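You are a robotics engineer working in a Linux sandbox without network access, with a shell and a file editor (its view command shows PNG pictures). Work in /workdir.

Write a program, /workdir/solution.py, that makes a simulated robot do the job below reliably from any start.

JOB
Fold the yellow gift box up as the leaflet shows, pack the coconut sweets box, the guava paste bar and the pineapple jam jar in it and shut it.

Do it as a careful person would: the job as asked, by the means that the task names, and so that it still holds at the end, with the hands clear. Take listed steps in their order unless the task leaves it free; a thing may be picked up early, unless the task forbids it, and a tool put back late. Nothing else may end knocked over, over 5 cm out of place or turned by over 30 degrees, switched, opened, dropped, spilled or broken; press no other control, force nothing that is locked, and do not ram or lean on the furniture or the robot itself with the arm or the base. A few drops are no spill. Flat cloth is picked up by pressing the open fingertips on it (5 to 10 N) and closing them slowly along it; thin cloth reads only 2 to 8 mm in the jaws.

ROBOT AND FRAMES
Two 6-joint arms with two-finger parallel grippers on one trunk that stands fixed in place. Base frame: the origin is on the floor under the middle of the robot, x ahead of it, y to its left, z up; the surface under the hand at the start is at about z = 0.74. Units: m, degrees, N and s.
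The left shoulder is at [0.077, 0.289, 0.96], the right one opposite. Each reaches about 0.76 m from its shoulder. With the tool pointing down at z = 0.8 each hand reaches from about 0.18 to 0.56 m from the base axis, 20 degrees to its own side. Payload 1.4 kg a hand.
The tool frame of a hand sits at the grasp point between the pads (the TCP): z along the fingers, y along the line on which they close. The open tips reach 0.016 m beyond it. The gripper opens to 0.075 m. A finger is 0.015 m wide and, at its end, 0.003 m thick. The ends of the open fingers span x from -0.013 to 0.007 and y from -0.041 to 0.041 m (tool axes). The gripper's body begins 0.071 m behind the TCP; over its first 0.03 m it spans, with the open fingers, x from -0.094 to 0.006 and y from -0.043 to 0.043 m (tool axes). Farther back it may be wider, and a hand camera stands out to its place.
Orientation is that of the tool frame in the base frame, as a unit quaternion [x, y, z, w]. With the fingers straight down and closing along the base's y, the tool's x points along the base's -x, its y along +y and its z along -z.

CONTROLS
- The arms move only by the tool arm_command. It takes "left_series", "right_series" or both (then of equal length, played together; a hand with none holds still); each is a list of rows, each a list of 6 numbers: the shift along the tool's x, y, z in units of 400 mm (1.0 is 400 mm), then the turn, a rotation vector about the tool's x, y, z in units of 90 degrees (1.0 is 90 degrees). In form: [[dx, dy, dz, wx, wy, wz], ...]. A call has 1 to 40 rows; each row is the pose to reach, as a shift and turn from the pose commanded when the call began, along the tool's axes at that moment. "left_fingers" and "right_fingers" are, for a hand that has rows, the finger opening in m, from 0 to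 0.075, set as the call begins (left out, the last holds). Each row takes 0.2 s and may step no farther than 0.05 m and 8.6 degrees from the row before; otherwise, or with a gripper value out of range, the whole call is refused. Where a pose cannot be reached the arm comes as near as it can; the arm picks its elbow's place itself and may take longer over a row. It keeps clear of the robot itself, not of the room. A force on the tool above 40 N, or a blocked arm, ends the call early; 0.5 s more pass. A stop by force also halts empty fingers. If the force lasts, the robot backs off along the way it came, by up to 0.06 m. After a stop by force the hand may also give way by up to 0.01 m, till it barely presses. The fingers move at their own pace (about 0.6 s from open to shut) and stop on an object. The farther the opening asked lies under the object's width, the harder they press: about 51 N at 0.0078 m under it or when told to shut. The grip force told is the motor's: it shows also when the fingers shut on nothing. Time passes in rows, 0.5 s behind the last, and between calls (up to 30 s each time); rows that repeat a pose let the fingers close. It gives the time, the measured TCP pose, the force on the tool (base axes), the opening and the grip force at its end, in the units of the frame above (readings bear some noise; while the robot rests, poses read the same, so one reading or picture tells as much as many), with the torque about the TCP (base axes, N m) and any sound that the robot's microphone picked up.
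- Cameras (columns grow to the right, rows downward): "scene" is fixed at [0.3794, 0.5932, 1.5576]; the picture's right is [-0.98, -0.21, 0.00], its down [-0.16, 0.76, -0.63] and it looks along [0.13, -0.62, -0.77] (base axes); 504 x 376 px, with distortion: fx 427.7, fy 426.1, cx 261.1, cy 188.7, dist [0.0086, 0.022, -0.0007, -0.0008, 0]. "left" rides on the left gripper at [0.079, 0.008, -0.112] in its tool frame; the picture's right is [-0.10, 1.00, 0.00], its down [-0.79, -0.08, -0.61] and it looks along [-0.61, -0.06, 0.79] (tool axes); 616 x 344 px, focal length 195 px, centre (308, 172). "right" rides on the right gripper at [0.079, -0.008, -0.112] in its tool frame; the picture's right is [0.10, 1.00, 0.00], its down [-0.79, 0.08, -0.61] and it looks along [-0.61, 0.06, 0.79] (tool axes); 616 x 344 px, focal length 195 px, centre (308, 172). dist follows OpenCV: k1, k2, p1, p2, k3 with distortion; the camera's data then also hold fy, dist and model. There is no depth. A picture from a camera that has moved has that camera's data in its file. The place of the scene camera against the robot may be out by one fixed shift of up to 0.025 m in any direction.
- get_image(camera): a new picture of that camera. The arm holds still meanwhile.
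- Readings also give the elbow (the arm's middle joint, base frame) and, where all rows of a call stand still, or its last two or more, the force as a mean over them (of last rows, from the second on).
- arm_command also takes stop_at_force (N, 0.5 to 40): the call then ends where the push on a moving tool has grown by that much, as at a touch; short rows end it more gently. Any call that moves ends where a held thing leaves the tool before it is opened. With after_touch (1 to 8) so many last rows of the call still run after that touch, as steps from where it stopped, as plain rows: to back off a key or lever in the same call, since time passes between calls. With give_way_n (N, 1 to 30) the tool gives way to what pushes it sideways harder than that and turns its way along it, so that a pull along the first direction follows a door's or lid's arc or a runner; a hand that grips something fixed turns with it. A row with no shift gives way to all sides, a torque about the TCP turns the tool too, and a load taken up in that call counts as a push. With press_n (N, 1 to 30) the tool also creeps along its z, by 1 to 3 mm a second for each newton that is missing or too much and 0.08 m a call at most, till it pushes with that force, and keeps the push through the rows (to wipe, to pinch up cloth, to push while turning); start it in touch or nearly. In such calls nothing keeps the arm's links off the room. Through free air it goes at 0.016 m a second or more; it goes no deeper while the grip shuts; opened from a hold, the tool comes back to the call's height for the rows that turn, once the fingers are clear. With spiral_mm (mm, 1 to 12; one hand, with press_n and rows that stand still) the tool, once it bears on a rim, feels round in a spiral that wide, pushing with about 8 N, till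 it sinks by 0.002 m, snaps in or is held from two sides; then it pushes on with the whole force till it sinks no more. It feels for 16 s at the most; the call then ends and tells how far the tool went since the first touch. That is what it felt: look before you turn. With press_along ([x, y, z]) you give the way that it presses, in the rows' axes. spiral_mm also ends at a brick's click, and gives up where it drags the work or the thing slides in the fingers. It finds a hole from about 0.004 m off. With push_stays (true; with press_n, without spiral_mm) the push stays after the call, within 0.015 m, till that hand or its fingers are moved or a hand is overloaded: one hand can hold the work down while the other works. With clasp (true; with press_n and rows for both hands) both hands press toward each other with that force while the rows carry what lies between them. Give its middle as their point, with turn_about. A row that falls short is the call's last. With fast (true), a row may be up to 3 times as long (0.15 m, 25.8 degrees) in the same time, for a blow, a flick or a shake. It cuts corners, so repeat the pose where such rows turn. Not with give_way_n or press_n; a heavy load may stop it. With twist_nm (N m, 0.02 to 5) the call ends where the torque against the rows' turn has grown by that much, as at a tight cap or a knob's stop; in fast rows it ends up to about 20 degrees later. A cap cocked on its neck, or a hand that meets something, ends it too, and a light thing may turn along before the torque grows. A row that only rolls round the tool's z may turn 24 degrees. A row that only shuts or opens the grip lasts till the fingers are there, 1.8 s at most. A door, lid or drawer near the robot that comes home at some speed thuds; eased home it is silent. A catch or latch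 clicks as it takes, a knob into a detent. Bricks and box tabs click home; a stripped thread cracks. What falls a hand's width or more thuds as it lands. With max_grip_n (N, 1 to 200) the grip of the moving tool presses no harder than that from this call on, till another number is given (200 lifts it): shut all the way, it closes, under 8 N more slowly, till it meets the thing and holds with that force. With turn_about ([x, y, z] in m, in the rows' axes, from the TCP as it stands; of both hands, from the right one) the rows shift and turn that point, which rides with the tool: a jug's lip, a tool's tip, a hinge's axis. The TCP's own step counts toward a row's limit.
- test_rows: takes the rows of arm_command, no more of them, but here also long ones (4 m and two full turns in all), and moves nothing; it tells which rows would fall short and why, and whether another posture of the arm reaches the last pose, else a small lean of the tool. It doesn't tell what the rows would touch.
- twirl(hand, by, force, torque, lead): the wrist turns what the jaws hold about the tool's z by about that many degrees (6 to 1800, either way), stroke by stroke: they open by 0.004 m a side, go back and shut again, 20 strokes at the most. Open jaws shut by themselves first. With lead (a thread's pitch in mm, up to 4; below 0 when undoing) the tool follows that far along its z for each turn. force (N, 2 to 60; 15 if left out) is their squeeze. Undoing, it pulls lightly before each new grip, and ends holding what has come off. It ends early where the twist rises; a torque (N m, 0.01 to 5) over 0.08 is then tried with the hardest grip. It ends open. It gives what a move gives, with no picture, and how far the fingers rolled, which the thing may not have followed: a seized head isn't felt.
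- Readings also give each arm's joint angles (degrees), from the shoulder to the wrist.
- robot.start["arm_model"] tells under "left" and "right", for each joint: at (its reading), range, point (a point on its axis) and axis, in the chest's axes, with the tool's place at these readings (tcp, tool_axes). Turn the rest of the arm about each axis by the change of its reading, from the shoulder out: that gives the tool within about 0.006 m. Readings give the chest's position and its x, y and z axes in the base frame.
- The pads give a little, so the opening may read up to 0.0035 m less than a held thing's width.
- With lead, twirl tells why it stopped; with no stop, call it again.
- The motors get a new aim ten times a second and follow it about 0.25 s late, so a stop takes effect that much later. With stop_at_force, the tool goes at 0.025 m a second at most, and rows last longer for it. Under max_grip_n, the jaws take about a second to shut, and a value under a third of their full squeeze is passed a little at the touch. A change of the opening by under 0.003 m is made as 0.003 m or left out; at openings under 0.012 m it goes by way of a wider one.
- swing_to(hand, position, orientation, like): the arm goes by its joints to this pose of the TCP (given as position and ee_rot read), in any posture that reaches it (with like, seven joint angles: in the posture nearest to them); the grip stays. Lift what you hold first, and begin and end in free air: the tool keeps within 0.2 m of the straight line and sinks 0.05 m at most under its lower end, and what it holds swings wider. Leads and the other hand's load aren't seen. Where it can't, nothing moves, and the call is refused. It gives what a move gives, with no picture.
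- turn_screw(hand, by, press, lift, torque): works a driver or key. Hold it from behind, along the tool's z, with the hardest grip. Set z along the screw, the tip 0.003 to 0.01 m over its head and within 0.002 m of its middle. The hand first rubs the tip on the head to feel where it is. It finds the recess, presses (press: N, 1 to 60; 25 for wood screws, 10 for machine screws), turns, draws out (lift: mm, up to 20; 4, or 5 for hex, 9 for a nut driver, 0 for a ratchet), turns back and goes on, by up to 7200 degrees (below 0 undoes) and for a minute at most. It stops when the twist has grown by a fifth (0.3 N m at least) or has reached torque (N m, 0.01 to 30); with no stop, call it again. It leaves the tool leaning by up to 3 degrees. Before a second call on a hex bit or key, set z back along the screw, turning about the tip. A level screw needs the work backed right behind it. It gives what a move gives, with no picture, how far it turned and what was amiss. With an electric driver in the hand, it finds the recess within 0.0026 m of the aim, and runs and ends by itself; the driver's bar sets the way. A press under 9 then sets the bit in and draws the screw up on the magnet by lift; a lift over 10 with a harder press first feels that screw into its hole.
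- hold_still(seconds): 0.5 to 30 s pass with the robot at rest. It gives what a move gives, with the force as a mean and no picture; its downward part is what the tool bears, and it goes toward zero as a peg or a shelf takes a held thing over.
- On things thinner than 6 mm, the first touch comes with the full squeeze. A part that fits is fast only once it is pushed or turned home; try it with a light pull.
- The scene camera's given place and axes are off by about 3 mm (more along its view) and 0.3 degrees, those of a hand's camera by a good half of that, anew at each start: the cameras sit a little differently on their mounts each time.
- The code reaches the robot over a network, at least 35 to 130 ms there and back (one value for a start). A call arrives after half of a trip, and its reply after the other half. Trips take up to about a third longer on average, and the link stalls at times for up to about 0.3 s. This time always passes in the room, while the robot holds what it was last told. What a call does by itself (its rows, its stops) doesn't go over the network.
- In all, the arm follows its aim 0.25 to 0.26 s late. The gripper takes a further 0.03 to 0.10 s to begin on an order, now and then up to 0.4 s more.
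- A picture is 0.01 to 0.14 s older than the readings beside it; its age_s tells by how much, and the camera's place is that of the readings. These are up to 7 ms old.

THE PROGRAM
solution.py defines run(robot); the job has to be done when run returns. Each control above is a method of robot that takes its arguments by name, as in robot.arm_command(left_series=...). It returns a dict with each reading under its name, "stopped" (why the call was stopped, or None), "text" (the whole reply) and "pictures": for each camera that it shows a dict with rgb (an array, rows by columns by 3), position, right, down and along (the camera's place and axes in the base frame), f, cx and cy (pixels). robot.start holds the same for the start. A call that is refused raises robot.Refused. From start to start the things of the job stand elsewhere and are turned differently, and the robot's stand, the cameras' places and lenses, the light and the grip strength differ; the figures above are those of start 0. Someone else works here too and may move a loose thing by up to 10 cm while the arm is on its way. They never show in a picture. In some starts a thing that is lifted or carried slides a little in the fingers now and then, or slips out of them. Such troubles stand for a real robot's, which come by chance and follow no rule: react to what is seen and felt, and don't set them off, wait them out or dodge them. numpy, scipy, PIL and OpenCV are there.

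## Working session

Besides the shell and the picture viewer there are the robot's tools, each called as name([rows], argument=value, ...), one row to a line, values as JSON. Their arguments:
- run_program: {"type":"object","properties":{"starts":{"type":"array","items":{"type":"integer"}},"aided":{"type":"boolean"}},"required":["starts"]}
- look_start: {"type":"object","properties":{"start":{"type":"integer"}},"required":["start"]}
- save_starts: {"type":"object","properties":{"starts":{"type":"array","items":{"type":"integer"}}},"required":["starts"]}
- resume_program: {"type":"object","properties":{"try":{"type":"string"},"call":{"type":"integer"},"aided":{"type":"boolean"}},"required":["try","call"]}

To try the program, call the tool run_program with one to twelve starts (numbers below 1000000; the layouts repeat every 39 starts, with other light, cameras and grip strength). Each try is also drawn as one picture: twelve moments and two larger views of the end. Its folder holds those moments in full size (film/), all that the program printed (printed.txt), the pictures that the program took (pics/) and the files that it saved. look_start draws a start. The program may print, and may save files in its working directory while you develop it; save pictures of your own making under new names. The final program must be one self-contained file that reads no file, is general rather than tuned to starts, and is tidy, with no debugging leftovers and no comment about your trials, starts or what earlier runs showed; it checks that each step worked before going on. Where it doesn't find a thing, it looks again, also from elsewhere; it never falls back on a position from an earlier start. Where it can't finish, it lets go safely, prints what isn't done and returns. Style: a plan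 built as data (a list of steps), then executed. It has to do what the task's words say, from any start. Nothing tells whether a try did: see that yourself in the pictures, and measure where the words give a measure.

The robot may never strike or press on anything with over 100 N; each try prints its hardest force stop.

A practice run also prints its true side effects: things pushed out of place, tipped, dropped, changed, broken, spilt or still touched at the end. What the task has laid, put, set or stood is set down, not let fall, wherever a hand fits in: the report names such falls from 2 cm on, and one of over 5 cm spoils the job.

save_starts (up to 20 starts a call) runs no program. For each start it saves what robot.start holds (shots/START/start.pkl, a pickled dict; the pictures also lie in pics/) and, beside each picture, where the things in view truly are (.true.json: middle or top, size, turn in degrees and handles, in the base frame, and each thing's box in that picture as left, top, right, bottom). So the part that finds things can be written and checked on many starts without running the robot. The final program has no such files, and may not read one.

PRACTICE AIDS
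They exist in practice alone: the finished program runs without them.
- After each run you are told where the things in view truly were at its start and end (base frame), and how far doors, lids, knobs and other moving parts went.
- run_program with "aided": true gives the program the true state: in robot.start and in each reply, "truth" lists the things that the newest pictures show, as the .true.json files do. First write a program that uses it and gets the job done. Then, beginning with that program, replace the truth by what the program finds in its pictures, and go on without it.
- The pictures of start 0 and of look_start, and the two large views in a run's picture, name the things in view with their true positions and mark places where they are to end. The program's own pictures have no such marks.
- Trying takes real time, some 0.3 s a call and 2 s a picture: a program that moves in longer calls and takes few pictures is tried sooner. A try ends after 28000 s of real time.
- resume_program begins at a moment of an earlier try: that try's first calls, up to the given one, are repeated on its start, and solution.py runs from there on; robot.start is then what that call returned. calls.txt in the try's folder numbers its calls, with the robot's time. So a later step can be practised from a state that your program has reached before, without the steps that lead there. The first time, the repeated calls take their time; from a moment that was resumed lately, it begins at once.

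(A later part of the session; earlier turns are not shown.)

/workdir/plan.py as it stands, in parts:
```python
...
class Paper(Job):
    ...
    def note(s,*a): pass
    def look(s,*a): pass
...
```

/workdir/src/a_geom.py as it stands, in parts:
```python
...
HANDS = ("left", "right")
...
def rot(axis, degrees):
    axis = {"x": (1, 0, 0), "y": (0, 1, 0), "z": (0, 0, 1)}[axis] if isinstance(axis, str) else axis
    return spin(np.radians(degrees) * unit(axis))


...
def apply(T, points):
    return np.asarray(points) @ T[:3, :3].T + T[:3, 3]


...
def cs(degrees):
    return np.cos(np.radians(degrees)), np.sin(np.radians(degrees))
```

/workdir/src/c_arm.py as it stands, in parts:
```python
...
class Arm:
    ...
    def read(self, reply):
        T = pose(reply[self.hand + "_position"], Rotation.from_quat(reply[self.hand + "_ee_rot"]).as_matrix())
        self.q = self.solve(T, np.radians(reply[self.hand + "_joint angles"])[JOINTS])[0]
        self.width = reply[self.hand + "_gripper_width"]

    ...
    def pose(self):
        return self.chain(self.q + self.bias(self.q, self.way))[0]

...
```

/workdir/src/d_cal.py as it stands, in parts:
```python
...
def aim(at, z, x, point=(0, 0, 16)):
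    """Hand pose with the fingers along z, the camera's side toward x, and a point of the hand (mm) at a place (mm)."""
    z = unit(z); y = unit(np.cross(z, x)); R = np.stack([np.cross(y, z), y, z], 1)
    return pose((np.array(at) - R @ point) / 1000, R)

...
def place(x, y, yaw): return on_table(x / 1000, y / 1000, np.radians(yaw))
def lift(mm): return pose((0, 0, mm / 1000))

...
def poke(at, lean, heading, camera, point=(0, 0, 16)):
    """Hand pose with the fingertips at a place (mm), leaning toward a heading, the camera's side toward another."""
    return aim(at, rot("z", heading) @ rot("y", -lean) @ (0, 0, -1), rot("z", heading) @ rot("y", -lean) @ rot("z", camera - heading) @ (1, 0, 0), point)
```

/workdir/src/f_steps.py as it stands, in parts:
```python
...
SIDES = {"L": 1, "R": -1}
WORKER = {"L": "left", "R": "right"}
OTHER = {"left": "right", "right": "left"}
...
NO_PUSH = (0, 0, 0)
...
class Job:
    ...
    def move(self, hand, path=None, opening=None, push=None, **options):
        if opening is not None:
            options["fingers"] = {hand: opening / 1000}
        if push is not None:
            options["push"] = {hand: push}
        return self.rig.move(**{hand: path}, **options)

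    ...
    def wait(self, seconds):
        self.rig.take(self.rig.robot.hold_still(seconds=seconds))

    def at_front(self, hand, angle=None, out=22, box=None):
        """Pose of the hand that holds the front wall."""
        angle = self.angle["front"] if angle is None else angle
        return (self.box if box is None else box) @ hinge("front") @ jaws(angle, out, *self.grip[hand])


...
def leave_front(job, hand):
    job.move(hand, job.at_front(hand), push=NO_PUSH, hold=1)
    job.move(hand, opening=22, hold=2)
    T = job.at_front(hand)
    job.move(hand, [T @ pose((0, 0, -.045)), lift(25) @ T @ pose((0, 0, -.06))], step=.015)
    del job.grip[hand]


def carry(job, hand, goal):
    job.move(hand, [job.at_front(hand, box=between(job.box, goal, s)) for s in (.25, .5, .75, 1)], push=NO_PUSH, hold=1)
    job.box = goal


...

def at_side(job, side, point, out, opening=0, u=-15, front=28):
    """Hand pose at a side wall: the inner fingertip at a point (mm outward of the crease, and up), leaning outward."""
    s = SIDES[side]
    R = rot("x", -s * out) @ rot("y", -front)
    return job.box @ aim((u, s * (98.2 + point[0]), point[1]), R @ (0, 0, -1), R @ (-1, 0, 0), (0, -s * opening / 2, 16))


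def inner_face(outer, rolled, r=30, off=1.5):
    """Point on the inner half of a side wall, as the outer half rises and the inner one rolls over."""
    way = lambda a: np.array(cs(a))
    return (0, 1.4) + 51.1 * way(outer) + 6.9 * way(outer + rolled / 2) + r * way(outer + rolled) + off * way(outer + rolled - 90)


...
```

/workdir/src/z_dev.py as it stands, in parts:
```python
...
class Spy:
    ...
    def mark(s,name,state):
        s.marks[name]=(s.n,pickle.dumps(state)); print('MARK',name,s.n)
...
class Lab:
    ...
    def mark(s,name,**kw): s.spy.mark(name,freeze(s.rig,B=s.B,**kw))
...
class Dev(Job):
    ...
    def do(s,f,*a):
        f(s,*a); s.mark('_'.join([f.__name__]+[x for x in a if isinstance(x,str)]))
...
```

resume_program(try="044_start7", call=138, aided=true)

```text
start 7: the program ran to its end; ended at 312 s after 11 calls; force stops 0; side effects: sweets box front is still touched; picture: runs/045_start7/film.png
truly, at the start (base frame, m): yellow gift box middle [0.481, 0.098, 0.741], turned -84.0 degrees; coconut sweets box middle [0.59, -0.188, 0.765], turned -86.0 degrees; yellow gift box inside top [0.485, 0.099, 0.743], turned -84.0 degrees; guava paste bar middle [0.505, -0.188, 0.762], turned -86.0 degrees; pineapple jam jar middle [0.423, -0.189, 0.769], turned -89.0 degrees; yellow gift box front wall middle [0.399, 0.09, 0.741], turned to 0.0 degrees (shut 90.0, open 0.0); yellow gift box left front ear middle [0.389, 0.209, 0.741], turned to -0.0 degrees (shut 90.0, open 0.0); yellow gift box right front ear middle [0.412, -0.029, 0.741], turned to -0.0 degrees (shut 90.0, open 0.0); yellow gift box left outer wall middle [0.469, 0.222, 0.741], turned to -0.0 degrees (shut 90.0, open 0.0); yellow gift box left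 wall top middle [0.466, 0.25, 0.741], turned to 0.0 degrees (shut 90.0, open 0.0); sweets board middle [0.505, -0.188, 0.745], turned -89.0 degrees; yellow gift box left inner wall middle [0.463, 0.278, 0.741], turned to 0.0 degrees (shut 90.0, open 0.0); yellow gift box right inner wall middle [0.498, -0.082, 0.741], turned to 0.0 degrees (shut 90.0, open 0.0); yellow gift box right outer wall middle [0.493, -0.025, 0.741], turned to -0.0 degrees (shut 90.0, open 0.0); yellow gift box right wall top middle [0.496, -0.054, 0.741], turned to 0.0 degrees (shut 90.0, open 0.0); yellow gift box back wall middle [0.563, 0.106, 0.741], turned to -0.0 degrees (shut 90.0, open 0.0)
truly, at the end (base frame, m): yellow gift box middle [0.457, 0.152, 0.741], turned -85.0 degrees; coconut sweets box middle [0.59, -0.188, 0.765], turned -86.0 degrees; yellow gift box inside top [0.461, 0.153, 0.743], turned -85.0 degrees; pineapple jam jar middle [0.423, -0.189, 0.769], turned -89.0 degrees; yellow gift box left inner wall middle [0.447, 0.264, 0.8], turned to 62.6 degrees (shut 90.0, open 0.0); yellow gift box right front ear middle [0.409, 0.028, 0.766], turned to -1.1 degrees (shut 90.0, open 0.0); yellow gift box left wall top middle [0.445, 0.285, 0.783], turned to 36.3 degrees (shut 90.0, open 0.0); yellow gift box front wall middle [0.399, 0.147, 0.767], turned to 87.2 degrees (shut 90.0, open 0.0); yellow gift box left lid wing middle [0.51, 0.263, 0.849], turned to 0.4 degrees (shut 90.0, open 0.0); yellow gift box left front ear middle [0.415, 0.246, 0.767], turned to 86.5 degrees (shut 90.0, open 0.0); yellow gift box left outer wall middle [0.446, 0.267, 0.761], turned to 48.0 degrees (shut 90.0, open 0.0); yellow gift box left back ear middle [0.483, 0.253, 0.768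], turned to 83.8 degrees (shut 90.0, open 0.0); yellow gift box right outer wall middle [0.467, 0.029, 0.742], turned to 0.9 degrees (shut 90.0, open 0.0); yellow gift box right wall top middle [0.47, 0.0, 0.742], turned to 1.1 degrees (shut 90.0, open 0.0); yellow gift box lid middle [0.52, 0.158, 0.847], turned to 5.0 degrees (shut 90.0, open 0.0); yellow gift box right inner wall middle [0.473, -0.028, 0.744], turned to 0.8 degrees (shut 90.0, open 0.0)
truly, parts that move: yellow gift box front wall turns from 90 (shut) to 0 (open) degrees: 0 at the start, 0 to 115.7 on the way, 87.2 at the end; yellow gift box left front ear turns from 90 (shut) to 0 (open) degrees: -0 at the start, -0 to 148.4 on the way, 86.5 at the end; yellow gift box right front ear turns from 90 (shut) to 0 (open) degrees: -0 at the start, -1.1 to -0 on the way, -1.1 at the end; yellow gift box left outer wall turns from 90 (shut) to 0 (open) degrees: -0 at the start, -0 to 90.5 on the way, 48 at the end; yellow gift box left wall top turns from 90 (shut) to 0 (open) degrees: 0 at the start, 0 to 72.8 on the way, 36.3 at the end; yellow gift box left inner wall turns from 90 (shut) to 0 (open) degrees: 0 at the start, 0 to 119.1 on the way, 62.6 at the end; yellow gift box right inner wall turns from 90 (shut) to 0 (open) degrees: 0 at the start, 0 to 0.8 on the way, 0.8 at the end; yellow gift box right outer wall turns from 90 (shut) to 0 (open) degrees: -0 at the start, -0.5 to 1.7 on the way, 0.9 at the end
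140 look left box-4,+3,+1 z1 t1 front=87 lid=5 fearL=86 bearL=88 outerL=52 topL=36 innerL=63
142 above l(-8,93,61)e(-3,0,-1)w0 box+0,+0,+0 front=87 lid=5 fearL=86 bearL=88 outerL=51 topL=40 innerL=72
143 on l(-8,92,56)e(-3,-1,1)w0 box+0,+0,+0 front=87 back=82 fearL=86 bearL=88 outerL=50 topL=43 innerL=76
144 6 l(-8,93,53)e(-3,0,-1)w0 r(-60,-58,21)e(1,-1,-2)w2 box+0,+0,+0 front=87 back=82 fearL=86 bearL=88 outerL=50 topL=43 innerL=76
145 12 l(-8,94,52)e(-3,1,-2)w0 r(-60,-58,21)e(1,-1,-2)w2 box+0,+0,+0 front=87 back=82 fearL=86 bearL=88 outerL=50 topL=43 innerL=77
146 18 l(-9,94,52)e(-4,1,-2)w0 r(-60,-58,21)e(1,-1,-2)w2 box+0,+0,+0 front=87 back=82 fearL=86 bearL=87 outerL=50 topL=43 innerL=77
147 24 l(-9,95,51)e(-4,2,-3)w0 r(-60,-58,21)e(1,-1,-2)w2 box+0,+0,+0 front=87 back=83 fearL=86 bearL=87 outerL=49 topL=43 innerL=78
148 off l(-4,94,81)e(1,1,1)w0 box+0,+0,+0 front=87 lid=5 fearL=86 bearL=84 outerL=48 topL=36 innerL=63
149 look left box+0,+0,+0 front=87 lid=5 fearL=86 bearL=84 outerL=48 topL=36 innerL=63
MARK pressed 149
```

```bash
cd /workdir
cat > e23.py <<'E'
def run(robot):
    with Dev(robot,'044_start7','roll_side_L') as J:
        h='left'
        P=lambda z,o=0: at_side(J,'L',(-3.5,z),o,0,u=-15,front=22)
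        J.move(h,P(30),opening=16,hold=1); J.note('up',h)
        J.move(h,opening=0,hold=6,max_grip_n=8); J.note('shut',h)
        for F in (6,12,18,24):
            J.move(h,[P(20)]*2,push=(0,0,-F),hold=1); J.note(F,*HANDS)
        J.move(h,opening=0,hold=4,max_grip_n=40); J.note('hard',h)
        J.move(h,[P(20)]*2,push=NO_PUSH,hold=1); J.note('relax',h)
        J.move(h,opening=24,hold=3); J.note('open',h)
        J.move(h,P(80),hold=1); J.note('off',h)
        J.look(h); J.mark('pressed')
E
./t e23.py G
```

```text
resume 044_start7 138
dry ok
```

resume_program(try="044_start7", call=138, aided=true)

```text
start 7: the program ran to its end; ended at 311 s after 11 calls; force stops 0; side effects: sweets box front is still touched; picture: runs/046_start7/film.png
truly, at the start (base frame, m): yellow gift box middle [0.481, 0.098, 0.741], turned -84.0 degrees; coconut sweets box middle [0.59, -0.188, 0.765], turned -86.0 degrees; yellow gift box inside top [0.485, 0.099, 0.743], turned -84.0 degrees; guava paste bar middle [0.505, -0.188, 0.762], turned -86.0 degrees; pineapple jam jar middle [0.423, -0.189, 0.769], turned -89.0 degrees; yellow gift box front wall middle [0.399, 0.09, 0.741], turned to 0.0 degrees (shut 90.0, open 0.0); yellow gift box left front ear middle [0.389, 0.209, 0.741], turned to -0.0 degrees (shut 90.0, open 0.0); yellow gift box right front ear middle [0.412, -0.029, 0.741], turned to -0.0 degrees (shut 90.0, open 0.0); yellow gift box left outer wall middle [0.469, 0.222, 0.741], turned to -0.0 degrees (shut 90.0, open 0.0); yellow gift box left wall top middle [0.466, 0.25, 0.741], turned to 0.0 degrees (shut 90.0, open 0.0); sweets board middle [0.505, -0.188, 0.745], turned -89.0 degrees; yellow gift box left inner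 wall middle [0.463, 0.278, 0.741], turned to 0.0 degrees (shut 90.0, open 0.0); yellow gift box right inner wall middle [0.498, -0.082, 0.741], turned to 0.0 degrees (shut 90.0, open 0.0); yellow gift box right outer wall middle [0.493, -0.025, 0.741], turned to -0.0 degrees (shut 90.0, open 0.0); yellow gift box right wall top middle [0.496, -0.054, 0.741], turned to 0.0 degrees (shut 90.0, open 0.0); yellow gift box back wall middle [0.563, 0.106, 0.741], turned to -0.0 degrees (shut 90.0, open 0.0)
truly, at the end (base frame, m): yellow gift box middle [0.459, 0.15, 0.742], turned -85.0 degrees; coconut sweets box middle [0.59, -0.188, 0.765], turned -86.0 degrees; yellow gift box inside top [0.463, 0.15, 0.743], turned -85.0 degrees; pineapple jam jar middle [0.423, -0.189, 0.769], turned -89.0 degrees; yellow gift box left inner wall middle [0.451, 0.256, 0.798], turned to 70.0 degrees (shut 90.0, open 0.0); yellow gift box right front ear middle [0.411, 0.026, 0.766], turned to -1.1 degrees (shut 90.0, open 0.0); yellow gift box left wall top middle [0.449, 0.279, 0.786], turned to 36.3 degrees (shut 90.0, open 0.0); yellow gift box front wall middle [0.402, 0.145, 0.767], turned to 87.2 degrees (shut 90.0, open 0.0); yellow gift box left front ear middle [0.419, 0.243, 0.767], turned to 86.5 degrees (shut 90.0, open 0.0); yellow gift box left outer wall middle [0.45, 0.264, 0.762], turned to 52.1 degrees (shut 90.0, open 0.0); yellow gift box left back ear middle [0.487, 0.248, 0.769], turned to 89.0 degrees (shut 90.0, open 0.0); yellow gift box right outer wall middle [0.469, 0.026, 0.742], turned to 0.8 degrees (shut 90.0, open 0.0); yellow gift box left lid wing middle [0.518, 0.26, 0.849], turned to 0.4 degrees (shut 90.0, open 0.0); yellow gift box right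 wall top middle [0.471, -0.003, 0.742], turned to 1.1 degrees (shut 90.0, open 0.0); yellow gift box lid middle [0.527, 0.155, 0.847], turned to 5.0 degrees (shut 90.0, open 0.0); yellow gift box right inner wall middle [0.474, -0.031, 0.743], turned to 0.8 degrees (shut 90.0, open 0.0)
truly, parts that move: yellow gift box front wall turns from 90 (shut) to 0 (open) degrees: 0 at the start, 0 to 87.2 on the way, 87.2 at the end; yellow gift box left front ear turns from 90 (shut) to 0 (open) degrees: -0 at the start, -0 to 89.9 on the way, 86.5 at the end; yellow gift box right front ear turns from 90 (shut) to 0 (open) degrees: -0 at the start, -1.1 to -0 on the way, -1.1 at the end; yellow gift box left outer wall turns from 90 (shut) to 0 (open) degrees: -0 at the start, -0 to 90.4 on the way, 52.1 at the end; yellow gift box left wall top turns from 90 (shut) to 0 (open) degrees: 0 at the start, 0 to 61.6 on the way, 36.3 at the end; yellow gift box left inner wall turns from 90 (shut) to 0 (open) degrees: 0 at the start, 0 to 118.1 on the way, 70 at the end; yellow gift box right inner wall turns from 90 (shut) to 0 (open) degrees: 0 at the start, 0 to 0.8 on the way, 0.8 at the end; yellow gift box right outer wall turns from 90 (shut) to 0 (open) degrees: -0 at the start, -0 to 0.9 on the way, 0.8 at the end
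139 up l(-10,92,31)e(5,-3,1)w15 box+0,+0,+0 front=87 back=82 fearL=89 bearL=89 outerL=89 topL=59 innerL=109 bearR=-9
140 shut l(-11,94,31)e(4,-1,1)w9 box-1,+0,+1 front=87 back=82 fearL=90 bearL=90 outerL=90 topL=62 innerL=118 bearR=-9
141 6 l(-12,95,29)e(3,0,9)w8 r(-61,-57,21)e(3,-3,-2)w2 box-1,+0,+0 front=87 back=82 fearL=90 bearL=90 outerL=90 topL=62 innerL=118 bearR=-9
142 12 l(-13,94,28)e(2,-1,8)w8 r(-61,-57,21)e(3,-3,-2)w2 box-1,+0,+0 front=87 back=82 fearL=90 bearL=90 outerL=90 topL=62 innerL=118 bearR=-9
143 18 l(-16,94,25)e(-1,0,5)w8 r(-61,-57,21)e(3,-3,-2)w2 box-1,+0,+0 front=87 back=82 fearL=90 bearL=90 outerL=90 topL=62 innerL=118 bearR=-9
144 24 l(-20,95,21)e(-5,0,1)w8 r(-61,-57,21)e(3,-3,-3)w2 box-1,+0,+0 front=87 back=82 fearL=90 bearL=90 outerL=90 topL=62 innerL=118 bearR=-9
145 hard l(-20,95,21)e(-5,0,1)w8 box-1,+0,+0 front=87 back=82 fearL=90 bearL=90 outerL=90 topL=62 innerL=118 bearR=-9
146 relax l(-11,94,29)e(4,-1,9)w8 box-1,+0,+0 front=87 back=82 fearL=90 bearL=90 outerL=90 topL=62 innerL=118 bearR=-9
147 open l(-10,94,31)e(5,0,11)w24 box+0,+0,+0 front=87 back=82 fearL=89 bearL=89 outerL=89 topL=56 innerL=104 bearR=-9
148 off l(-13,91,82)e(2,-4,2)w24 box-1,+0,+1 front=87 lid=5 fearL=86 bearL=89 outerL=52 topL=36 innerL=70 bearR=-9
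149 look left box-1,+0,+1 front=87 lid=5 fearL=86 bearL=89 outerL=52 topL=36 innerL=70 bearR=-9
MARK pressed 149
```

```bash
cd /workdir; cat > e23.py <<'E'
def tips(J,h,s=1):
    a=J.rig.arm[h]; T=inv(J.box)@a.pose()
    return [ (apply(T,(0,k*a.width/2,.016))*1000)[1:].round().astype(int).tolist() for k in (-s,s)]
def run(robot):
    with Dev(robot,'044_start7','raise_side_L') as J:
        h='left'
        for rolled,r,low,F in ((90,26,22,4),(110,26,20,5),(125,27,17,6),(140,29,15,7),(155,32,14,8),(168,36,13,10)):
            tip = inner_face(90, rolled, r)
            span = np.array([2.5, low]) - tip
            out = np.degrees(np.arctan2(-span[1], span[0]))
            J.move(h, at_side(J, 'L', tip, out, norm(span),front=24), opening=norm(span), push=(0,0,-F), step=.008, max_grip_n=25,hold=1)
            J.note((rolled, round(out), tip.round().tolist(), tips(J,h)))
        J.mark('near')
        P=lambda z,o=0: at_side(J,'L',(-3.5,z),o,0,u=-15,front=24)
        J.move(h,P(10),opening=0,step=.003,push=(0,0,-16),hold=6,max_grip_n=7); J.note(('shut',tips(J,h)))
        J.move(h,opening=0,hold=4,max_grip_n=40); J.note('hard',h)
        J.move(h,[P(15)]*2,push=NO_PUSH,hold=1); J.note('relax',h)
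        J.move(h,opening=24,hold=3); J.note('open',h)
        J.move(h,P(80),hold=1); J.note('off',h)
        J.look(h); J.mark('pressed')
E
./t e23.py G
```

```text
resume 044_start7 129
dry ok
```

resume_program(try="044_start7", call=129, aided=true)

```text
start 7: the program ran to its end; ended at 302 s after 13 calls; force stops 0; side effects: sweets box front is still touched; picture: runs/047_start7/film.png
truly, at the start (base frame, m): yellow gift box middle [0.481, 0.098, 0.741], turned -84.0 degrees; coconut sweets box middle [0.59, -0.188, 0.765], turned -86.0 degrees; yellow gift box inside top [0.485, 0.099, 0.743], turned -84.0 degrees; guava paste bar middle [0.505, -0.188, 0.762], turned -86.0 degrees; pineapple jam jar middle [0.423, -0.189, 0.769], turned -89.0 degrees; yellow gift box front wall middle [0.399, 0.09, 0.741], turned to 0.0 degrees (shut 90.0, open 0.0); yellow gift box left front ear middle [0.389, 0.209, 0.741], turned to -0.0 degrees (shut 90.0, open 0.0); yellow gift box right front ear middle [0.412, -0.029, 0.741], turned to -0.0 degrees (shut 90.0, open 0.0); yellow gift box left outer wall middle [0.469, 0.222, 0.741], turned to -0.0 degrees (shut 90.0, open 0.0); yellow gift box left wall top middle [0.466, 0.25, 0.741], turned to 0.0 degrees (shut 90.0, open 0.0); sweets board middle [0.505, -0.188, 0.745], turned -89.0 degrees; yellow gift box left inner wall middle [0.463, 0.278, 0.741], turned to 0.0 degrees (shut 90.0, open 0.0); yellow gift box right inner wall middle [0.498, -0.082, 0.741], turned to 0.0 degrees (shut 90.0, open 0.0); yellow gift box right outer wall middle [0.493, -0.025, 0.741], turned to -0.0 degrees (shut 90.0, open 0.0); yellow gift box right wall top middle [0.496, -0.054, 0.741],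 turned to 0.0 degrees (shut 90.0, open 0.0); yellow gift box back wall middle [0.563, 0.106, 0.741], turned to -0.0 degrees (shut 90.0, open 0.0)
truly, at the end (base frame, m): yellow gift box middle [0.462, 0.155, 0.746], turned -86.0 degrees; coconut sweets box middle [0.59, -0.188, 0.765], turned -86.0 degrees; yellow gift box inside top [0.466, 0.156, 0.747], turned -86.0 degrees; pineapple jam jar middle [0.423, -0.189, 0.769], turned -89.0 degrees; yellow gift box left inner wall middle [0.454, 0.26, 0.807], turned to 67.2 degrees (shut 90.0, open 0.0); yellow gift box right front ear middle [0.413, 0.031, 0.765], turned to -1.1 degrees (shut 90.0, open 0.0); yellow gift box left wall top middle [0.453, 0.283, 0.795], turned to 36.5 degrees (shut 90.0, open 0.0); yellow gift box left front ear middle [0.422, 0.248, 0.775], turned to 86.5 degrees (shut 90.0, open 0.0); yellow gift box front wall middle [0.405, 0.15, 0.771], turned to 86.1 degrees (shut 90.0, open 0.0); yellow gift box left outer wall middle [0.454, 0.268, 0.771], turned to 51.8 degrees (shut 90.0, open 0.0); yellow gift box left back ear middle [0.491, 0.252, 0.777], turned to 88.9 degrees (shut 90.0, open 0.0); yellow gift box right outer wall middle [0.472, 0.032, 0.742], turned to 2.4 degrees (shut 90.0, open 0.0); yellow gift box left lid wing middle [0.523, 0.261, 0.856], turned to 0.4 degrees (shut 90.0, open 0.0); yellow gift box right wall top middle [0.474, 0.003, 0.742], turned to 1.1 degrees (shut 90.0, open 0.0); yellow gift box lid middle [0.531, 0.156, 0.851], turned to 4.9 degrees (shut 90.0, open 0.0); yellow gift box right inner wall middle [0.476, -0.025, 0.743], turned to 0.8 degrees (shut 90.0, open 0.0)
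truly, parts that move: yellow gift box front wall turns from 90 (shut) to 0 (open) degrees: 0 at the start, 0 to 115.7 on the way, 86.1 at the end; yellow gift box left front ear turns from 90 (shut) to 0 (open) degrees: -0 at the start, -0 to 148.4 on the way, 86.5 at the end; yellow gift box right front ear turns from 90 (shut) to 0 (open) degrees: -0 at the start, -1.1 to -0 on the way, -1.1 at the end; yellow gift box left outer wall turns from 90 (shut) to 0 (open) degrees: -0 at the start, -0 to 90.6 on the way, 51.8 at the end; yellow gift box left wall top turns from 90 (shut) to 0 (open) degrees: 0 at the start, 0 to 72.1 on the way, 36.5 at the end; yellow gift box left inner wall turns from 90 (shut) to 0 (open) degrees: 0 at the start, 0 to 116.8 on the way, 67.2 at the end; yellow gift box right inner wall turns from 90 (shut) to 0 (open) degrees: 0 at the start, 0 to 0.8 on the way, 0.8 at the end; yellow gift box right outer wall turns from 90 (shut) to 0 (open) degrees: -0 at the start, -0.5 to 2.4 on the way, 2.4 at the end
130 (90, 48, [-31.0, 59.0], [[69, 58], [101, 23]]) box+0,+0,+0 front=87 back=78 fearL=90 bearL=100 outerL=90 topL=70 innerL=12
131 (110, 41, [-31.0, 49.0], [[71, 54], [104, 24]]) box+0,+0,+0 front=87 back=79 fearL=90 bearL=101 outerL=91 topL=72 innerL=21
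132 (125, 38, [-29.0, 41.0], [[70, 42], [101, 18]]) box+0,+0,+0 front=87 back=79 fearL=91 bearL=97 outerL=90 topL=61 innerL=58
133 (140, 33, [-26.0, 34.0], [[73, 29], [102, 11]]) box+0,+0,+0 front=87 back=79 fearL=89 bearL=90 outerL=88 topL=61 innerL=83
  ! 134 stopped in row 3 (left hand): the held thing left the tool; the commanded pose is now the  []
135 (155, 26, [-22.0, 26.0], [[77, 23], [101, 12]]) box+0,+0,+0 front=87 back=80 fearL=89 bearL=89 outerL=88 topL=60 innerL=96
136 (168, 16, [-16.0, 18.0], [[82, 17], [101, 12]]) box+0,+0,+0 front=87 back=80 fearL=89 bearL=89 outerL=89 topL=61 innerL=104
MARK near 136
137 ('shut', [[88, 2], [99, 2]]) box+0,+0,+0 front=87 back=82 fearL=90 bearL=90 outerL=90 topL=62 innerL=115
138 hard l(-25,95,2)e(-10,0,-8)w9 box+0,+0,+0 front=87 back=82 fearL=90 bearL=90 outerL=90 topL=63 innerL=117
139 relax l(-19,98,9)e(-4,3,-6)w9 box+1,+3,+0 z3 t1 front=87 back=82 fearL=90 bearL=90 outerL=90 topL=63 innerL=116
140 open l(-15,94,14)e(0,-1,-1)w24 box+2,+4,+0 z2 t1 front=86 back=82 fearL=89 bearL=89 outerL=89 topL=58 innerL=107
141 off l(-11,94,82)e(4,-1,2)w23 box+2,+5,+0 z5 t2 front=86 lid=5 fearL=87 bearL=89 outerL=52 topL=36 innerL=67 outerR=2
142 look left box+2,+5,+0 z5 t2 front=86 lid=5 fearL=86 bearL=89 outerL=52 topL=36 innerL=67 outerR=2
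MARK pressed 142
```

```bash
cd /workdir; cat > e24.py <<'E'
def tips(J,h,s=1):
    a=J.rig.arm[h]; T=inv(J.box)@a.pose()
    return [ (apply(T,(0,k*a.width/2,.016))*1000)[1:].round().astype(int).tolist() for k in (-s,s)]
def raise2(job, side):
    hand, s = WORKER[side], SIDES[side]
    holder = OTHER[hand]
    at = lambda point, opening=0: at_side(job, side, point, 45, opening)
    edge = job.box @ pose((0, -s * .2, 0))
    raised = lift(6) @ edge @ pose(R=rot("x", s * 7)) @ inv(edge) @ job.box
    job.rig.move(**{holder: job.at_front(holder, job.rest - 10, box=raised), hand: at((135, 70))}, fingers={hand: 0}, push={holder: NO_PUSH})
    job.move(hand, at((125, 12)), hold=1)
    job.move(hand, at((92, 6)), step=.012, hold=1)
    job.move(holder, job.at_front(holder), step=.01, push=(0, 0, -3), hold=1)
    job.move(hand, [at(108 * np.array(cs(a)) - (15, 18)) for a in (20, 35)] + [at(inner_face(45, 12, off=3.5)),at(inner_face(60, 12, 14,off=3.5))], step=.015)
    job.look(hand)
def run(robot):
    with Dev(robot,'044_start7','fold_ear_fearL') as J:
        h='left'; J.look(h); J.do(raise2,'L')
        W=lambda a,F: J.box[:3,:3]@(0,-F*cs(a)[0],-F*cs(a)[1])
        for outer,rolled,w,F in ((75,10,12,2),(90,15,24,3),(90,40,36,4),(90,65,44,5),(90,88,44,6),(90,90,44,9),(90,90,44,12)):
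            tip=inner_face(outer,rolled,10,2)
            J.move(h,at_side(J,'L',tip,45,w,front=24),opening=w,step=.008,push=W(outer+rolled-90,F),hold=1)
            J.note((rolled,F,tip.round().tolist(),tips(J,h)))
        J.wait(3); J.note('dwelt'); J.mark('topped')
        for rolled,r,low,F in ((100,20,20,8),(112,26,20,6),(125,27,17,6),(140,29,15,6),(155,32,14,7),(168,34,14,8)):
            tip = inner_face(90, rolled, r)
            span = np.array([2.5, low]) - tip
            out = np.degrees(np.arctan2(-span[1], span[0]))
            J.move(h, at_side(J, 'L', tip, min(out,45), norm(span),front=24), opening=norm(span), push=(0,0,-F), step=.008, max_grip_n=25,hold=1)
            J.note((rolled, round(out), tip.round().tolist(), tips(J,h)))
        J.mark('near')
        P=lambda z,o=0: at_side(J,'L',(-3.5,z),o,0,u=-15,front=24)
        J.move(h,P(14),opening=0,step=.003,push=(0,0,-10),hold=6,max_grip_n=7); J.note(('shut',tips(J,h)))
        J.move(h,opening=0,hold=4,max_grip_n=40); J.note('hard',h)
        J.move(h,[P(15)]*2,push=NO_PUSH,hold=1)
        J.move(h,opening=24,hold=3); J.note('open',h)
        J.move(h,P(80),hold=1)
        J.look(h); J.mark('pressed')
E
./t e24.py G
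```

```text
resume 044_start7 118
dry ok
```

resume_program(try="044_start7", call=118, aided=true)

```text
start 7: the program ran to its end; ended at 308 s after 28 calls; force stops 0; side effects: sweets box front is still touched; picture: runs/048_start7/film.png
truly, at the start (base frame, m): yellow gift box middle [0.481, 0.098, 0.741], turned -84.0 degrees; coconut sweets box middle [0.59, -0.188, 0.765], turned -86.0 degrees; yellow gift box inside top [0.485, 0.099, 0.743], turned -84.0 degrees; guava paste bar middle [0.505, -0.188, 0.762], turned -86.0 degrees; pineapple jam jar middle [0.423, -0.189, 0.769], turned -89.0 degrees; yellow gift box front wall middle [0.399, 0.09, 0.741], turned to 0.0 degrees (shut 90.0, open 0.0); yellow gift box left front ear middle [0.389, 0.209, 0.741], turned to -0.0 degrees (shut 90.0, open 0.0); yellow gift box right front ear middle [0.412, -0.029, 0.741], turned to -0.0 degrees (shut 90.0, open 0.0); yellow gift box left outer wall middle [0.469, 0.222, 0.741], turned to -0.0 degrees (shut 90.0, open 0.0); yellow gift box left wall top middle [0.466, 0.25, 0.741], turned to 0.0 degrees (shut 90.0, open 0.0); sweets board middle [0.505, -0.188, 0.745], turned -89.0 degrees; yellow gift box left inner wall middle [0.463, 0.278, 0.741], turned to 0.0 degrees (shut 90.0, open 0.0); yellow gift box right inner wall middle [0.498, -0.082, 0.741], turned to 0.0 degrees (shut 90.0, open 0.0); yellow gift box right outer wall middle [0.493, -0.025, 0.741], turned to -0.0 degrees (shut 90.0, open 0.0); yellow gift box right wall top middle [0.496, -0.054, 0.741], turned to 0.0 degrees (shut 90.0, open 0.0); yellow gift box back wall middle [0.563, 0.106, 0.741], turned to -0.0 degrees (shut 90.0, open 0.0)
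truly, at the end (base frame, m): yellow gift box middle [0.462, 0.152, 0.744], turned -86.0 degrees; coconut sweets box middle [0.59, -0.188, 0.765], turned -86.0 degrees; yellow gift box inside top [0.466, 0.153, 0.745], turned -86.0 degrees; pineapple jam jar middle [0.423, -0.189, 0.769], turned -89.0 degrees; yellow gift box left inner wall middle [0.454, 0.257, 0.802], turned to 64.6 degrees (shut 90.0, open 0.0); yellow gift box right front ear middle [0.412, 0.028, 0.766], turned to -1.1 degrees (shut 90.0, open 0.0); yellow gift box left wall top middle [0.453, 0.281, 0.79], turned to 42.1 degrees (shut 90.0, open 0.0); yellow gift box front wall middle [0.404, 0.148, 0.77], turned to 86.3 degrees (shut 90.0, open 0.0); yellow gift box left front ear middle [0.422, 0.246, 0.772], turned to 86.5 degrees (shut 90.0, open 0.0); yellow gift box left outer wall middle [0.454, 0.266, 0.766], turned to 51.6 degrees (shut 90.0, open 0.0); yellow gift box left back ear middle [0.49, 0.249, 0.773], turned to 88.9 degrees (shut 90.0, open 0.0); yellow gift box left lid wing middle [0.521, 0.26, 0.852], turned to 0.4 degrees (shut 90.0, open 0.0); yellow gift box right outer wall middle [0.471, 0.029, 0.742], turned to 1.3 degrees (shut 90.0, open 0.0); yellow gift box right wall top middle [0.473, 0.0, 0.742], turned to 1.2 degrees (shut 90.0, open 0.0); yellow gift box lid middle [0.529, 0.155, 0.849], turned to 5.1 degrees (shut 90.0, open 0.0); yellow gift box right inner wall middle [0.475, -0.028, 0.743], turned to 0.9 degrees (shut 90.0, open 0.0)
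truly, parts that move: yellow gift box front wall turns from 90 (shut) to 0 (open) degrees: 0 at the start, 0 to 115.7 on the way, 86.3 at the end; yellow gift box left front ear turns from 90 (shut) to 0 (open) degrees: -0 at the start, -0 to 148.4 on the way, 86.5 at the end; yellow gift box right front ear turns from 90 (shut) to 0 (open) degrees: -0 at the start, -1.1 to -0 on the way, -1.1 at the end; yellow gift box left outer wall turns from 90 (shut) to 0 (open) degrees: -0 at the start, -0 to 91.1 on the way, 51.6 at the end; yellow gift box left wall top turns from 90 (shut) to 0 (open) degrees: 0 at the start, 0 to 75.5 on the way, 42.1 at the end; yellow gift box left inner wall turns from 90 (shut) to 0 (open) degrees: 0 at the start, 0 to 113.9 on the way, 64.6 at the end; yellow gift box right inner wall turns from 90 (shut) to 0 (open) degrees: 0 at the start, 0 to 0.9 on the way, 0.9 at the end; yellow gift box right outer wall turns from 90 (shut) to 0 (open) degrees: -0 at the start, -0.5 to 1.8 on the way, 1.3 at the end
119 look left box-2,-1,+0 front=87 fearL=86 bearL=92
125 look left box+8,-4,-1 front=86 fearL=86 bearL=92 outerL=54 topL=6 innerL=5
MARK raise2_L 125
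126 (10, 2, [17.0, 67.0], [[114, 66], [122, 58]]) box+0,+0,+0 front=86 fearL=88 bearL=92 outerL=80 topL=4 innerL=3
127 (15, 3, [-2.0, 70.0], [[96, 70], [113, 53]]) box+0,-2,+0 front=87 fearL=90 bearL=92 outerL=91 topL=10 innerL=6
128 (40, 4, [-7.0, 68.0], [[90, 70], [115, 44]]) box+0,-2,+0 front=87 fearL=91 bearL=92 outerL=91 topL=20 innerL=11
129 (65, 5, [-12.0, 64.0], [[84, 67], [115, 35]]) box+0,-3,+0 front=87 fearL=92 bearL=93 outerL=91 topL=35 innerL=11
130 (88, 6, [-15.0, 60.0], [[82, 60], [113, 29]]) box+0,-3,+0 front=87 fearL=90 bearL=96 outerL=90 topL=55 innerL=11
131 (90, 9, [-15.0, 59.0], [[84, 56], [116, 25]]) box+0,-3,+0 front=87 fearL=89 bearL=94 outerL=86 topL=74 innerL=11
132 (90, 12, [-15.0, 59.0], [[85, 56], [117, 25]]) box+0,-3,+0 front=87 fearL=89 bearL=93 outerL=86 topL=74 innerL=11
133 dwelt box+0,-2,+0 front=87 fearL=89 bearL=93 outerL=86 topL=76 innerL=11
MARK topped 133
134 (100, 52, [-25.0, 55.0], [[79, 53], [110, 22]]) box+0,-2,+0 front=87 fearL=102 bearL=103 outerL=91 topL=74 innerL=15
135 (112, 40, [-30.0, 48.0], [[68, 53], [101, 24]]) box+0,-3,+0 front=87 back=79 fearL=107 bearL=104 outerL=91 topL=73 innerL=20
136 (125, 38, [-29.0, 41.0], [[69, 46], [99, 22]]) box+0,-3,+0 front=87 back=79 fearL=103 bearL=101 outerL=91 topL=62 innerL=50
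137 (140, 33, [-26.0, 34.0], [[72, 33], [100, 14]]) box+0,-3,+0 front=87 back=80 fearL=89 bearL=90 outerL=88 topL=65 innerL=76
  ! 138 stopped in row 3 (left hand): the held thing left the tool; the commanded pose is now the  []
139 (155, 26, [-22.0, 26.0], [[75, 25], [98, 13]]) box+0,-2,+0 front=87 back=80 fearL=89 bearL=89 outerL=88 topL=64 innerL=91
140 (168, 19, [-15.0, 20.0], [[80, 21], [99, 14]]) box+0,-2,+0 front=87 back=81 fearL=89 bearL=89 outerL=89 topL=65 innerL=99
MARK near 140
141 ('shut', [[88, 7], [97, 6]]) box+0,-2,+0 front=87 back=82 fearL=90 bearL=90 outerL=90 topL=66 innerL=114
142 hard l(-21,93,6)e(-6,-2,-8)w9 box+0,-2,+0 front=87 back=82 fearL=90 bearL=90 outerL=90 topL=66 innerL=113
144 open l(-19,95,13)e(-4,1,-2)w24 box-1,+1,+0 z2 t1 front=87 back=82 fearL=89 bearL=89 outerL=89 topL=64 innerL=105
146 look left box+0,+3,+0 z3 t1 front=86 lid=5 fearL=86 bearL=89 outerL=52 topL=42 innerL=65
MARK pressed 146
```

```bash
cd /workdir
python3 - <<'P'
s=open('/workdir/e24.py').read()
s=s[:s.index('def run(')].replace("inner_face(60, 12, 14,off=3.5)","inner_face(60, 12, 24,off=3.5)")
s+='''
def nudge(job,side):
    hand,s=WORKER[side],SIDES[side]
    at=lambda u,v=108,z=110: job.box@poke((u,s*v,z),50,-s*80,s*130)
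    job.move(hand,[at(40,175),at(105,160),at(105)],opening=0,hold=1); job.note('behind',hand)
    job.move(hand,[at(40)],step=.012,hold=1); job.note('nudged',hand)
    job.move(hand,[at(85),at(90,175)],step=.012); job.note('off',hand)
def run(robot):
    with Dev(robot,'044_start7','fold_ear_fearL') as J:
        h='left'; J.look(h); J.do(nudge,'L'); J.look(h); J.do(raise2,'L')
        W=lambda a,F: J.box[:3,:3]@(0,-F*cs(a)[0],-F*cs(a)[1])
        for outer,rolled,w,F in ((75,10,12,1.5),(90,15,24,2),(90,40,36,2.5),(90,65,46,3)):
            tip=inner_face(outer,rolled,24,2)
            J.move(h,at_side(J,'L',tip,45,w,front=24),opening=w,step=.012,push=W(outer+rolled-90,F))
        J.note('up'); J.mark('up')
        for rolled,r,low,F in ((90,24,22,4),(110,25,20,5),(125,27,17,6),(140,29,15,6),(155,32,14,7),(168,34,14,8)):
            tip = inner_face(90, rolled, r)
            span = np.array([2.5, low]) - tip
            out = np.degrees(np.arctan2(-span[1], span[0]))
            J.move(h, at_side(J, 'L', tip, min(out,45), norm(span),front=24), opening=norm(span), push=(0,0,-F), step=.008, max_grip_n=25,hold=1)
            J.note((rolled, round(out), tip.round().tolist(), tips(J,h)))
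        J.mark('near')
        P=lambda z,o=0: at_side(J,'L',(-3.5,z),o,0,u=-15,front=24)
        J.move(h,P(14),opening=0,step=.003,push=(0,0,-10),hold=6,max_grip_n=7); J.note(('shut',tips(J,h)))
        J.move(h,opening=0,hold=4,max_grip_n=40); J.note('hard',h)
        J.move(h,[P(15)]*2,push=NO_PUSH,hold=1)
        J.move(h,opening=24,hold=3); J.note('open',h)
        J.move(h,P(80),hold=1)
        J.look(h); J.mark('pressed')
'''
open('/workdir/e25.py','w').write(s)
P
./t e25.py G
```

```text
resume 044_start7 118
dry ok
```

resume_program(try="044_start7", call=118, aided=true)

```text
start 7: the program ran to its end; ended at 309 s after 28 calls; force stops 0; side effects: sweets box front is still touched; picture: runs/049_start7/film.png
truly, at the start (base frame, m): yellow gift box middle [0.481, 0.098, 0.741], turned -84.0 degrees; coconut sweets box middle [0.59, -0.188, 0.765], turned -86.0 degrees; yellow gift box inside top [0.485, 0.099, 0.743], turned -84.0 degrees; guava paste bar middle [0.505, -0.188, 0.762], turned -86.0 degrees; pineapple jam jar middle [0.423, -0.189, 0.769], turned -89.0 degrees; yellow gift box front wall middle [0.399, 0.09, 0.741], turned to 0.0 degrees (shut 90.0, open 0.0); yellow gift box left front ear middle [0.389, 0.209, 0.741], turned to -0.0 degrees (shut 90.0, open 0.0); yellow gift box right front ear middle [0.412, -0.029, 0.741], turned to -0.0 degrees (shut 90.0, open 0.0); yellow gift box left outer wall middle [0.469, 0.222, 0.741], turned to -0.0 degrees (shut 90.0, open 0.0); yellow gift box left wall top middle [0.466, 0.25, 0.741], turned to 0.0 degrees (shut 90.0, open 0.0); sweets board middle [0.505, -0.188, 0.745], turned -89.0 degrees; yellow gift box left inner wall middle [0.463, 0.278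, 0.741], turned to 0.0 degrees (shut 90.0, open 0.0); yellow gift box right inner wall middle [0.498, -0.082, 0.741], turned to 0.0 degrees (shut 90.0, open 0.0); yellow gift box right outer wall middle [0.493, -0.025, 0.741], turned to -0.0 degrees (shut 90.0, open 0.0); yellow gift box right wall top middle [0.496, -0.054, 0.741], turned to 0.0 degrees (shut 90.0, open 0.0); yellow gift box back wall middle [0.563, 0.106, 0.741], turned to -0.0 degrees (shut 90.0, open 0.0)
truly, at the end (base frame, m): yellow gift box middle [0.461, 0.149, 0.742], turned -86.0 degrees; coconut sweets box middle [0.59, -0.188, 0.765], turned -86.0 degrees; yellow gift box inside top [0.465, 0.15, 0.743], turned -86.0 degrees; pineapple jam jar middle [0.423, -0.189, 0.769], turned -89.0 degrees; yellow gift box left wall top middle [0.453, 0.244, 0.793], turned to 81.7 degrees (shut 90.0, open 0.0); yellow gift box right front ear middle [0.412, 0.026, 0.766], turned to -0.9 degrees (shut 90.0, open 0.0); yellow gift box front wall middle [0.403, 0.145, 0.767], turned to 87.4 degrees (shut 90.0, open 0.0); yellow gift box left inner wall middle [0.453, 0.24, 0.769], turned to 97.4 degrees (shut 90.0, open 0.0); yellow gift box left front ear middle [0.42, 0.242, 0.767], turned to 89.5 degrees (shut 90.0, open 0.0); yellow gift box left outer wall middle [0.453, 0.248, 0.768], turned to 89.5 degrees (shut 90.0, open 0.0); yellow gift box left lid wing middle [0.507, 0.259, 0.85], turned to 1.3 degrees (shut 90.0, open 0.0); yellow gift box right outer wall middle [0.47, 0.026, 0.742], turned to 0.9 degrees (shut 90.0, open 0.0); yellow gift box left back ear middle [0.486, 0.247, 0.767], turned to 89.5 degrees (shut 90.0, open 0.0); yellow gift box right wall top middle [0.472, -0.003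, 0.743], turned to 0.9 degrees (shut 90.0, open 0.0); yellow gift box lid middle [0.516, 0.154, 0.848], turned to 5.2 degrees (shut 90.0, open 0.0); yellow gift box right back ear middle [0.531, 0.035, 0.766], turned to -8.6 degrees (shut 90.0, open 0.0)
truly, parts that move: yellow gift box front wall turns from 90 (shut) to 0 (open) degrees: 0 at the start, 0 to 88.9 on the way, 87.4 at the end; yellow gift box left front ear turns from 90 (shut) to 0 (open) degrees: -0 at the start, -0 to 90.3 on the way, 89.5 at the end; yellow gift box right front ear turns from 90 (shut) to 0 (open) degrees: -0 at the start, -0.9 to -0 on the way, -0.9 at the end; yellow gift box left outer wall turns from 90 (shut) to 0 (open) degrees: -0 at the start, -0 to 90.5 on the way, 89.5 at the end; yellow gift box left wall top turns from 90 (shut) to 0 (open) degrees: 0 at the start, 0 to 98.3 on the way, 81.7 at the end; yellow gift box left inner wall turns from 90 (shut) to 0 (open) degrees: 0 at the start, 0 to 99 on the way, 97.4 at the end; yellow gift box right inner wall turns from 90 (shut) to 0 (open) degrees: 0 at the start, 0 to 0.6 on the way, 0.6 at the end; yellow gift box right outer wall turns from 90 (shut) to 0 (open) degrees: -0 at the start, -0 to 1.8 on the way, 0.9 at the end
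119 look left box-2,-1,+0 front=87 back=76 fearL=86 bearL=92 bearR=-9
120 behind l(103,107,105)e(-2,-1,-5)w0 box+0,+0,+0 front=87 back=76 lid=5 bearL=92 bearR=-9
121 nudged l(45,109,109)e(5,1,-1)w0 box+0,+0,+0 z2 t1 front=89 lid=8 fearL=86 bearL=92 wingL=6 bearR=-9
122 off l(91,176,109)e(1,1,-1)w0 box-1,+0,+0 front=88 back=87 lid=6 bearL=92 bearR=-9
MARK nudge_L 122
123 look left box-1,+0,+0 front=88 back=87 bearL=92 bearR=-9
129 look left box+8,-3,-1 front=87 back=83 fearL=86 bearL=92 outerL=56 topL=8 innerL=6 bearR=-9
MARK raise2_L 129
133 up box+0,+0,+0 front=87 back=83 fearL=90 bearL=92 outerL=90 topL=46 innerL=12 bearR=-9
MARK up 133
134 (90, 50, [-29.0, 59.0], [[68, 54], [104, 19]]) box+0,+0,+0 front=87 back=83 fearL=89 bearL=92 outerL=89 topL=80 innerL=11 bearR=-9
135 (110, 42, [-30.0, 49.0], [[71, 49], [102, 21]]) box+0,+0,+0 front=87 back=83 fearL=89 bearL=94 outerL=89 topL=86 innerL=16 bearR=-9
  ! 136 stopped in row 2 (left hand): the held thing left the tool; the commanded pose is now the  []
137 (125, 38, [-29.0, 41.0], [[70, 42], [101, 18]]) box+0,+0,+0 front=87 back=85 fearL=90 bearL=95 outerL=90 topL=92 innerL=25 bearR=-9
138 (140, 33, [-26.0, 34.0], [[73, 34], [103, 14]]) box+0,-1,+0 front=87 back=86 fearL=89 bearL=90 outerL=88 topL=98 innerL=36 bearR=-9
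139 (155, 26, [-22.0, 26.0], [[78, 24], [101, 13]]) box+0,-1,+0 front=87 back=86 fearL=89 bearL=89 outerL=89 topL=98 innerL=57 bearR=-9
140 (168, 19, [-15.0, 20.0], [[80, 22], [100, 15]]) box+0,-1,+0 front=87 back=86 fearL=89 bearL=89 outerL=89 topL=98 innerL=61 bearR=-9
MARK near 140
141 ('shut', [[76, 15], [99, 14]]) box+0,-1,+0 front=87 back=86 fearL=89 bearL=89 outerL=89 topL=98 innerL=61 bearR=-9
  ! 142  ['heard: click, click']
142 hard l(-18,94,12)e(-3,-1,-2)w9 box+0,-1,+0 front=87 back=86 fearL=90 bearL=89 outerL=90 topL=82 innerL=99 bearR=-9
144 open l(-17,95,14)e(-2,1,-1)w24 box+0,+0,+0 front=87 back=88 fearL=90 bearL=90 outerL=90 topL=82 innerL=97 bearR=-9
146 look left box+0,-1,+0 front=87 lid=5 fearL=90 bearL=90 outerL=90 topL=82 innerL=97 bearR=-9
MARK pressed 146
```

```bash
cd /workdir
python3 - <<'P'
s=open('/workdir/src/f_steps.py').read()
s=s[:s.index('def at_side(')]
s=s.replace('''        angle = self.angle["front"] if angle is None else angle
''','''        if isinstance(self.grip[hand], np.ndarray):
            return (self.box if box is None else box) @ self.grip[hand]
        angle = self.angle["front"] if angle is None else angle
''')
s+='''def at_side(job, side, point, out, opening=0, u=-15, front=24):
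    """Hand pose at a side wall: the inner fingertip at a point (mm outward of the crease, and up), leaning outward."""
    s = SIDES[side]
    R = rot("x", -s * out) @ rot("y", -front)
    return job.box @ aim((u, s * (98.2 + point[0]), point[1]), R @ (0, 0, -1), R @ (-1, 0, 0), (0, -s * opening / 2, 16))


def inner_face(outer, rolled, r=30, off=1.5):
    """Point on the inner half of a side wall, as the outer half rises and the inner one rolls over."""
    way = lambda a: np.array(cs(a))
    return (0, 1.4) + 51.1 * way(outer) + 6.9 * way(outer + rolled / 2) + r * way(outer + rolled) + off * way(outer + rolled - 90)


def nudge(job, side):
    hand, s = WORKER[side], SIDES[side]
    at = lambda u, v=108, z=110: job.box @ poke((u, s * v, z), 50, -s * 80, s * 130)
    job.move(hand, [at(40, 175), at(105, 160), at(105)], opening=0, hold=1)
    job.move(hand, at(45), step=.012, hold=1)
    job.move(hand, [at(85), at(90, 175)], step=.012)


def raise_side(job, side):
    hand, s = WORKER[side], SIDES[side]
    holder = OTHER[hand]
    at = lambda point, opening=0: at_side(job, side, point, 45, opening)
    edge = job.box @ pose((0, -s * .2, 0))
    raised = lift(6) @ edge @ pose(R=rot("x", s * 7)) @ inv(edge) @ job.box
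    job.rig.move(**{holder: job.at_front(holder, job.rest - 10, box=raised), hand: at((135, 70))}, fingers={hand: 0}, push={holder: NO_PUSH})
    job.move(hand, at((125, 12)), hold=1)
    job.note("lifted", *HANDS)
    job.move(hand, at((92, 6)), step=.012, hold=1)
    job.move(holder, job.at_front(holder), step=.01, push=(0, 0, -3), hold=1)
    job.move(hand, [at(108 * np.array(cs(a)) - (15, 18)) for a in (20, 35)] + [at(inner_face(45, 12, off=3.5)), at(inner_face(60, 12, 24, 3.5))], step=.015)
    job.look(hand)


def roll_side(job, side):
    hand, s = WORKER[side], SIDES[side]
    for outer, rolled, opening, force in ((75, 10, 12, 1.5), (90, 15, 24, 2), (90, 40, 36, 2.5), (90, 65, 46, 3)):
        c, n = cs(outer + rolled - 90)
        job.move(hand, at_side(job, side, inner_face(outer, rolled, 24, 2), 45, opening), opening=opening, step=.012,
                 push=job.box[:3, :3] @ (0, -s * force * c, -force * n))
    for rolled, r, low, force in ((90, 24, 22, 4), (110, 25, 20, 5), (125, 27, 17, 6), (140, 29, 15, 6), (155, 32, 14, 7)):
        tip = inner_face(90, rolled, r)
        span = np.array([2.5, low]) - tip
        out = min(45, np.degrees(np.arctan2(-span[1], span[0])))
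        job.move(hand, at_side(job, side, tip, out, norm(span)), opening=norm(span), push=(0, 0, -force), step=.008, max_grip_n=25, hold=1)
        job.note(rolled, hand)
    T = at_side(job, side, (-3.5, 16), 0)
    job.move(hand, T, push=(0, 0, -8), hold=1)
    job.move(hand, opening=0, hold=5, max_grip_n=40)
    job.note("shut", *HANDS)
    job.grip[hand] = inv(job.box) @ T


def take_side(job, side):
    hand = WORKER[side]
    job.move(hand, at_side(job, side, (-3.5, 75), 0), opening=30, hold=1)
    T = at_side(job, side, (-3.5, 22), 0)
    job.move(hand, T, step=.012, hold=1)
    job.move(hand, opening=0, hold=4, max_grip_n=40)
    job.grip[hand] = inv(job.box) @ T


def leave_side(job, side):
    hand = WORKER[side]
    job.move(hand, job.at_front(hand), push=NO_PUSH, hold=1)
    job.move(hand, opening=28, hold=2)
    job.move(hand, lift(70) @ job.at_front(hand), step=.015)
    del job.grip[hand]
'''
open('/workdir/src/f_steps.py','w').write(s)
P
cat > e26.py <<'E'
def run(robot):
    with Dev(robot,'049_start7','pressed') as J:
        take_side(J,'L'); leave_front(J,'right'); J.note('front free'); carry(J,'left',place(435,212,5)); J.move('left',J.at_front('left'),push=(0,0,-3),hold=1); J.look('right'); J.mark('sidehold')
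        J.do(fold_ear,'bearR'); J.do(fold_ear,'fearR'); J.look('right'); J.do(raise_side,'R'); J.do(roll_side,'R')
        leave_side(J,'R'); J.look('right'); J.mark('walls')
E
./t e26.py G
```

```text
resume 049_start7 146
dry ok
```

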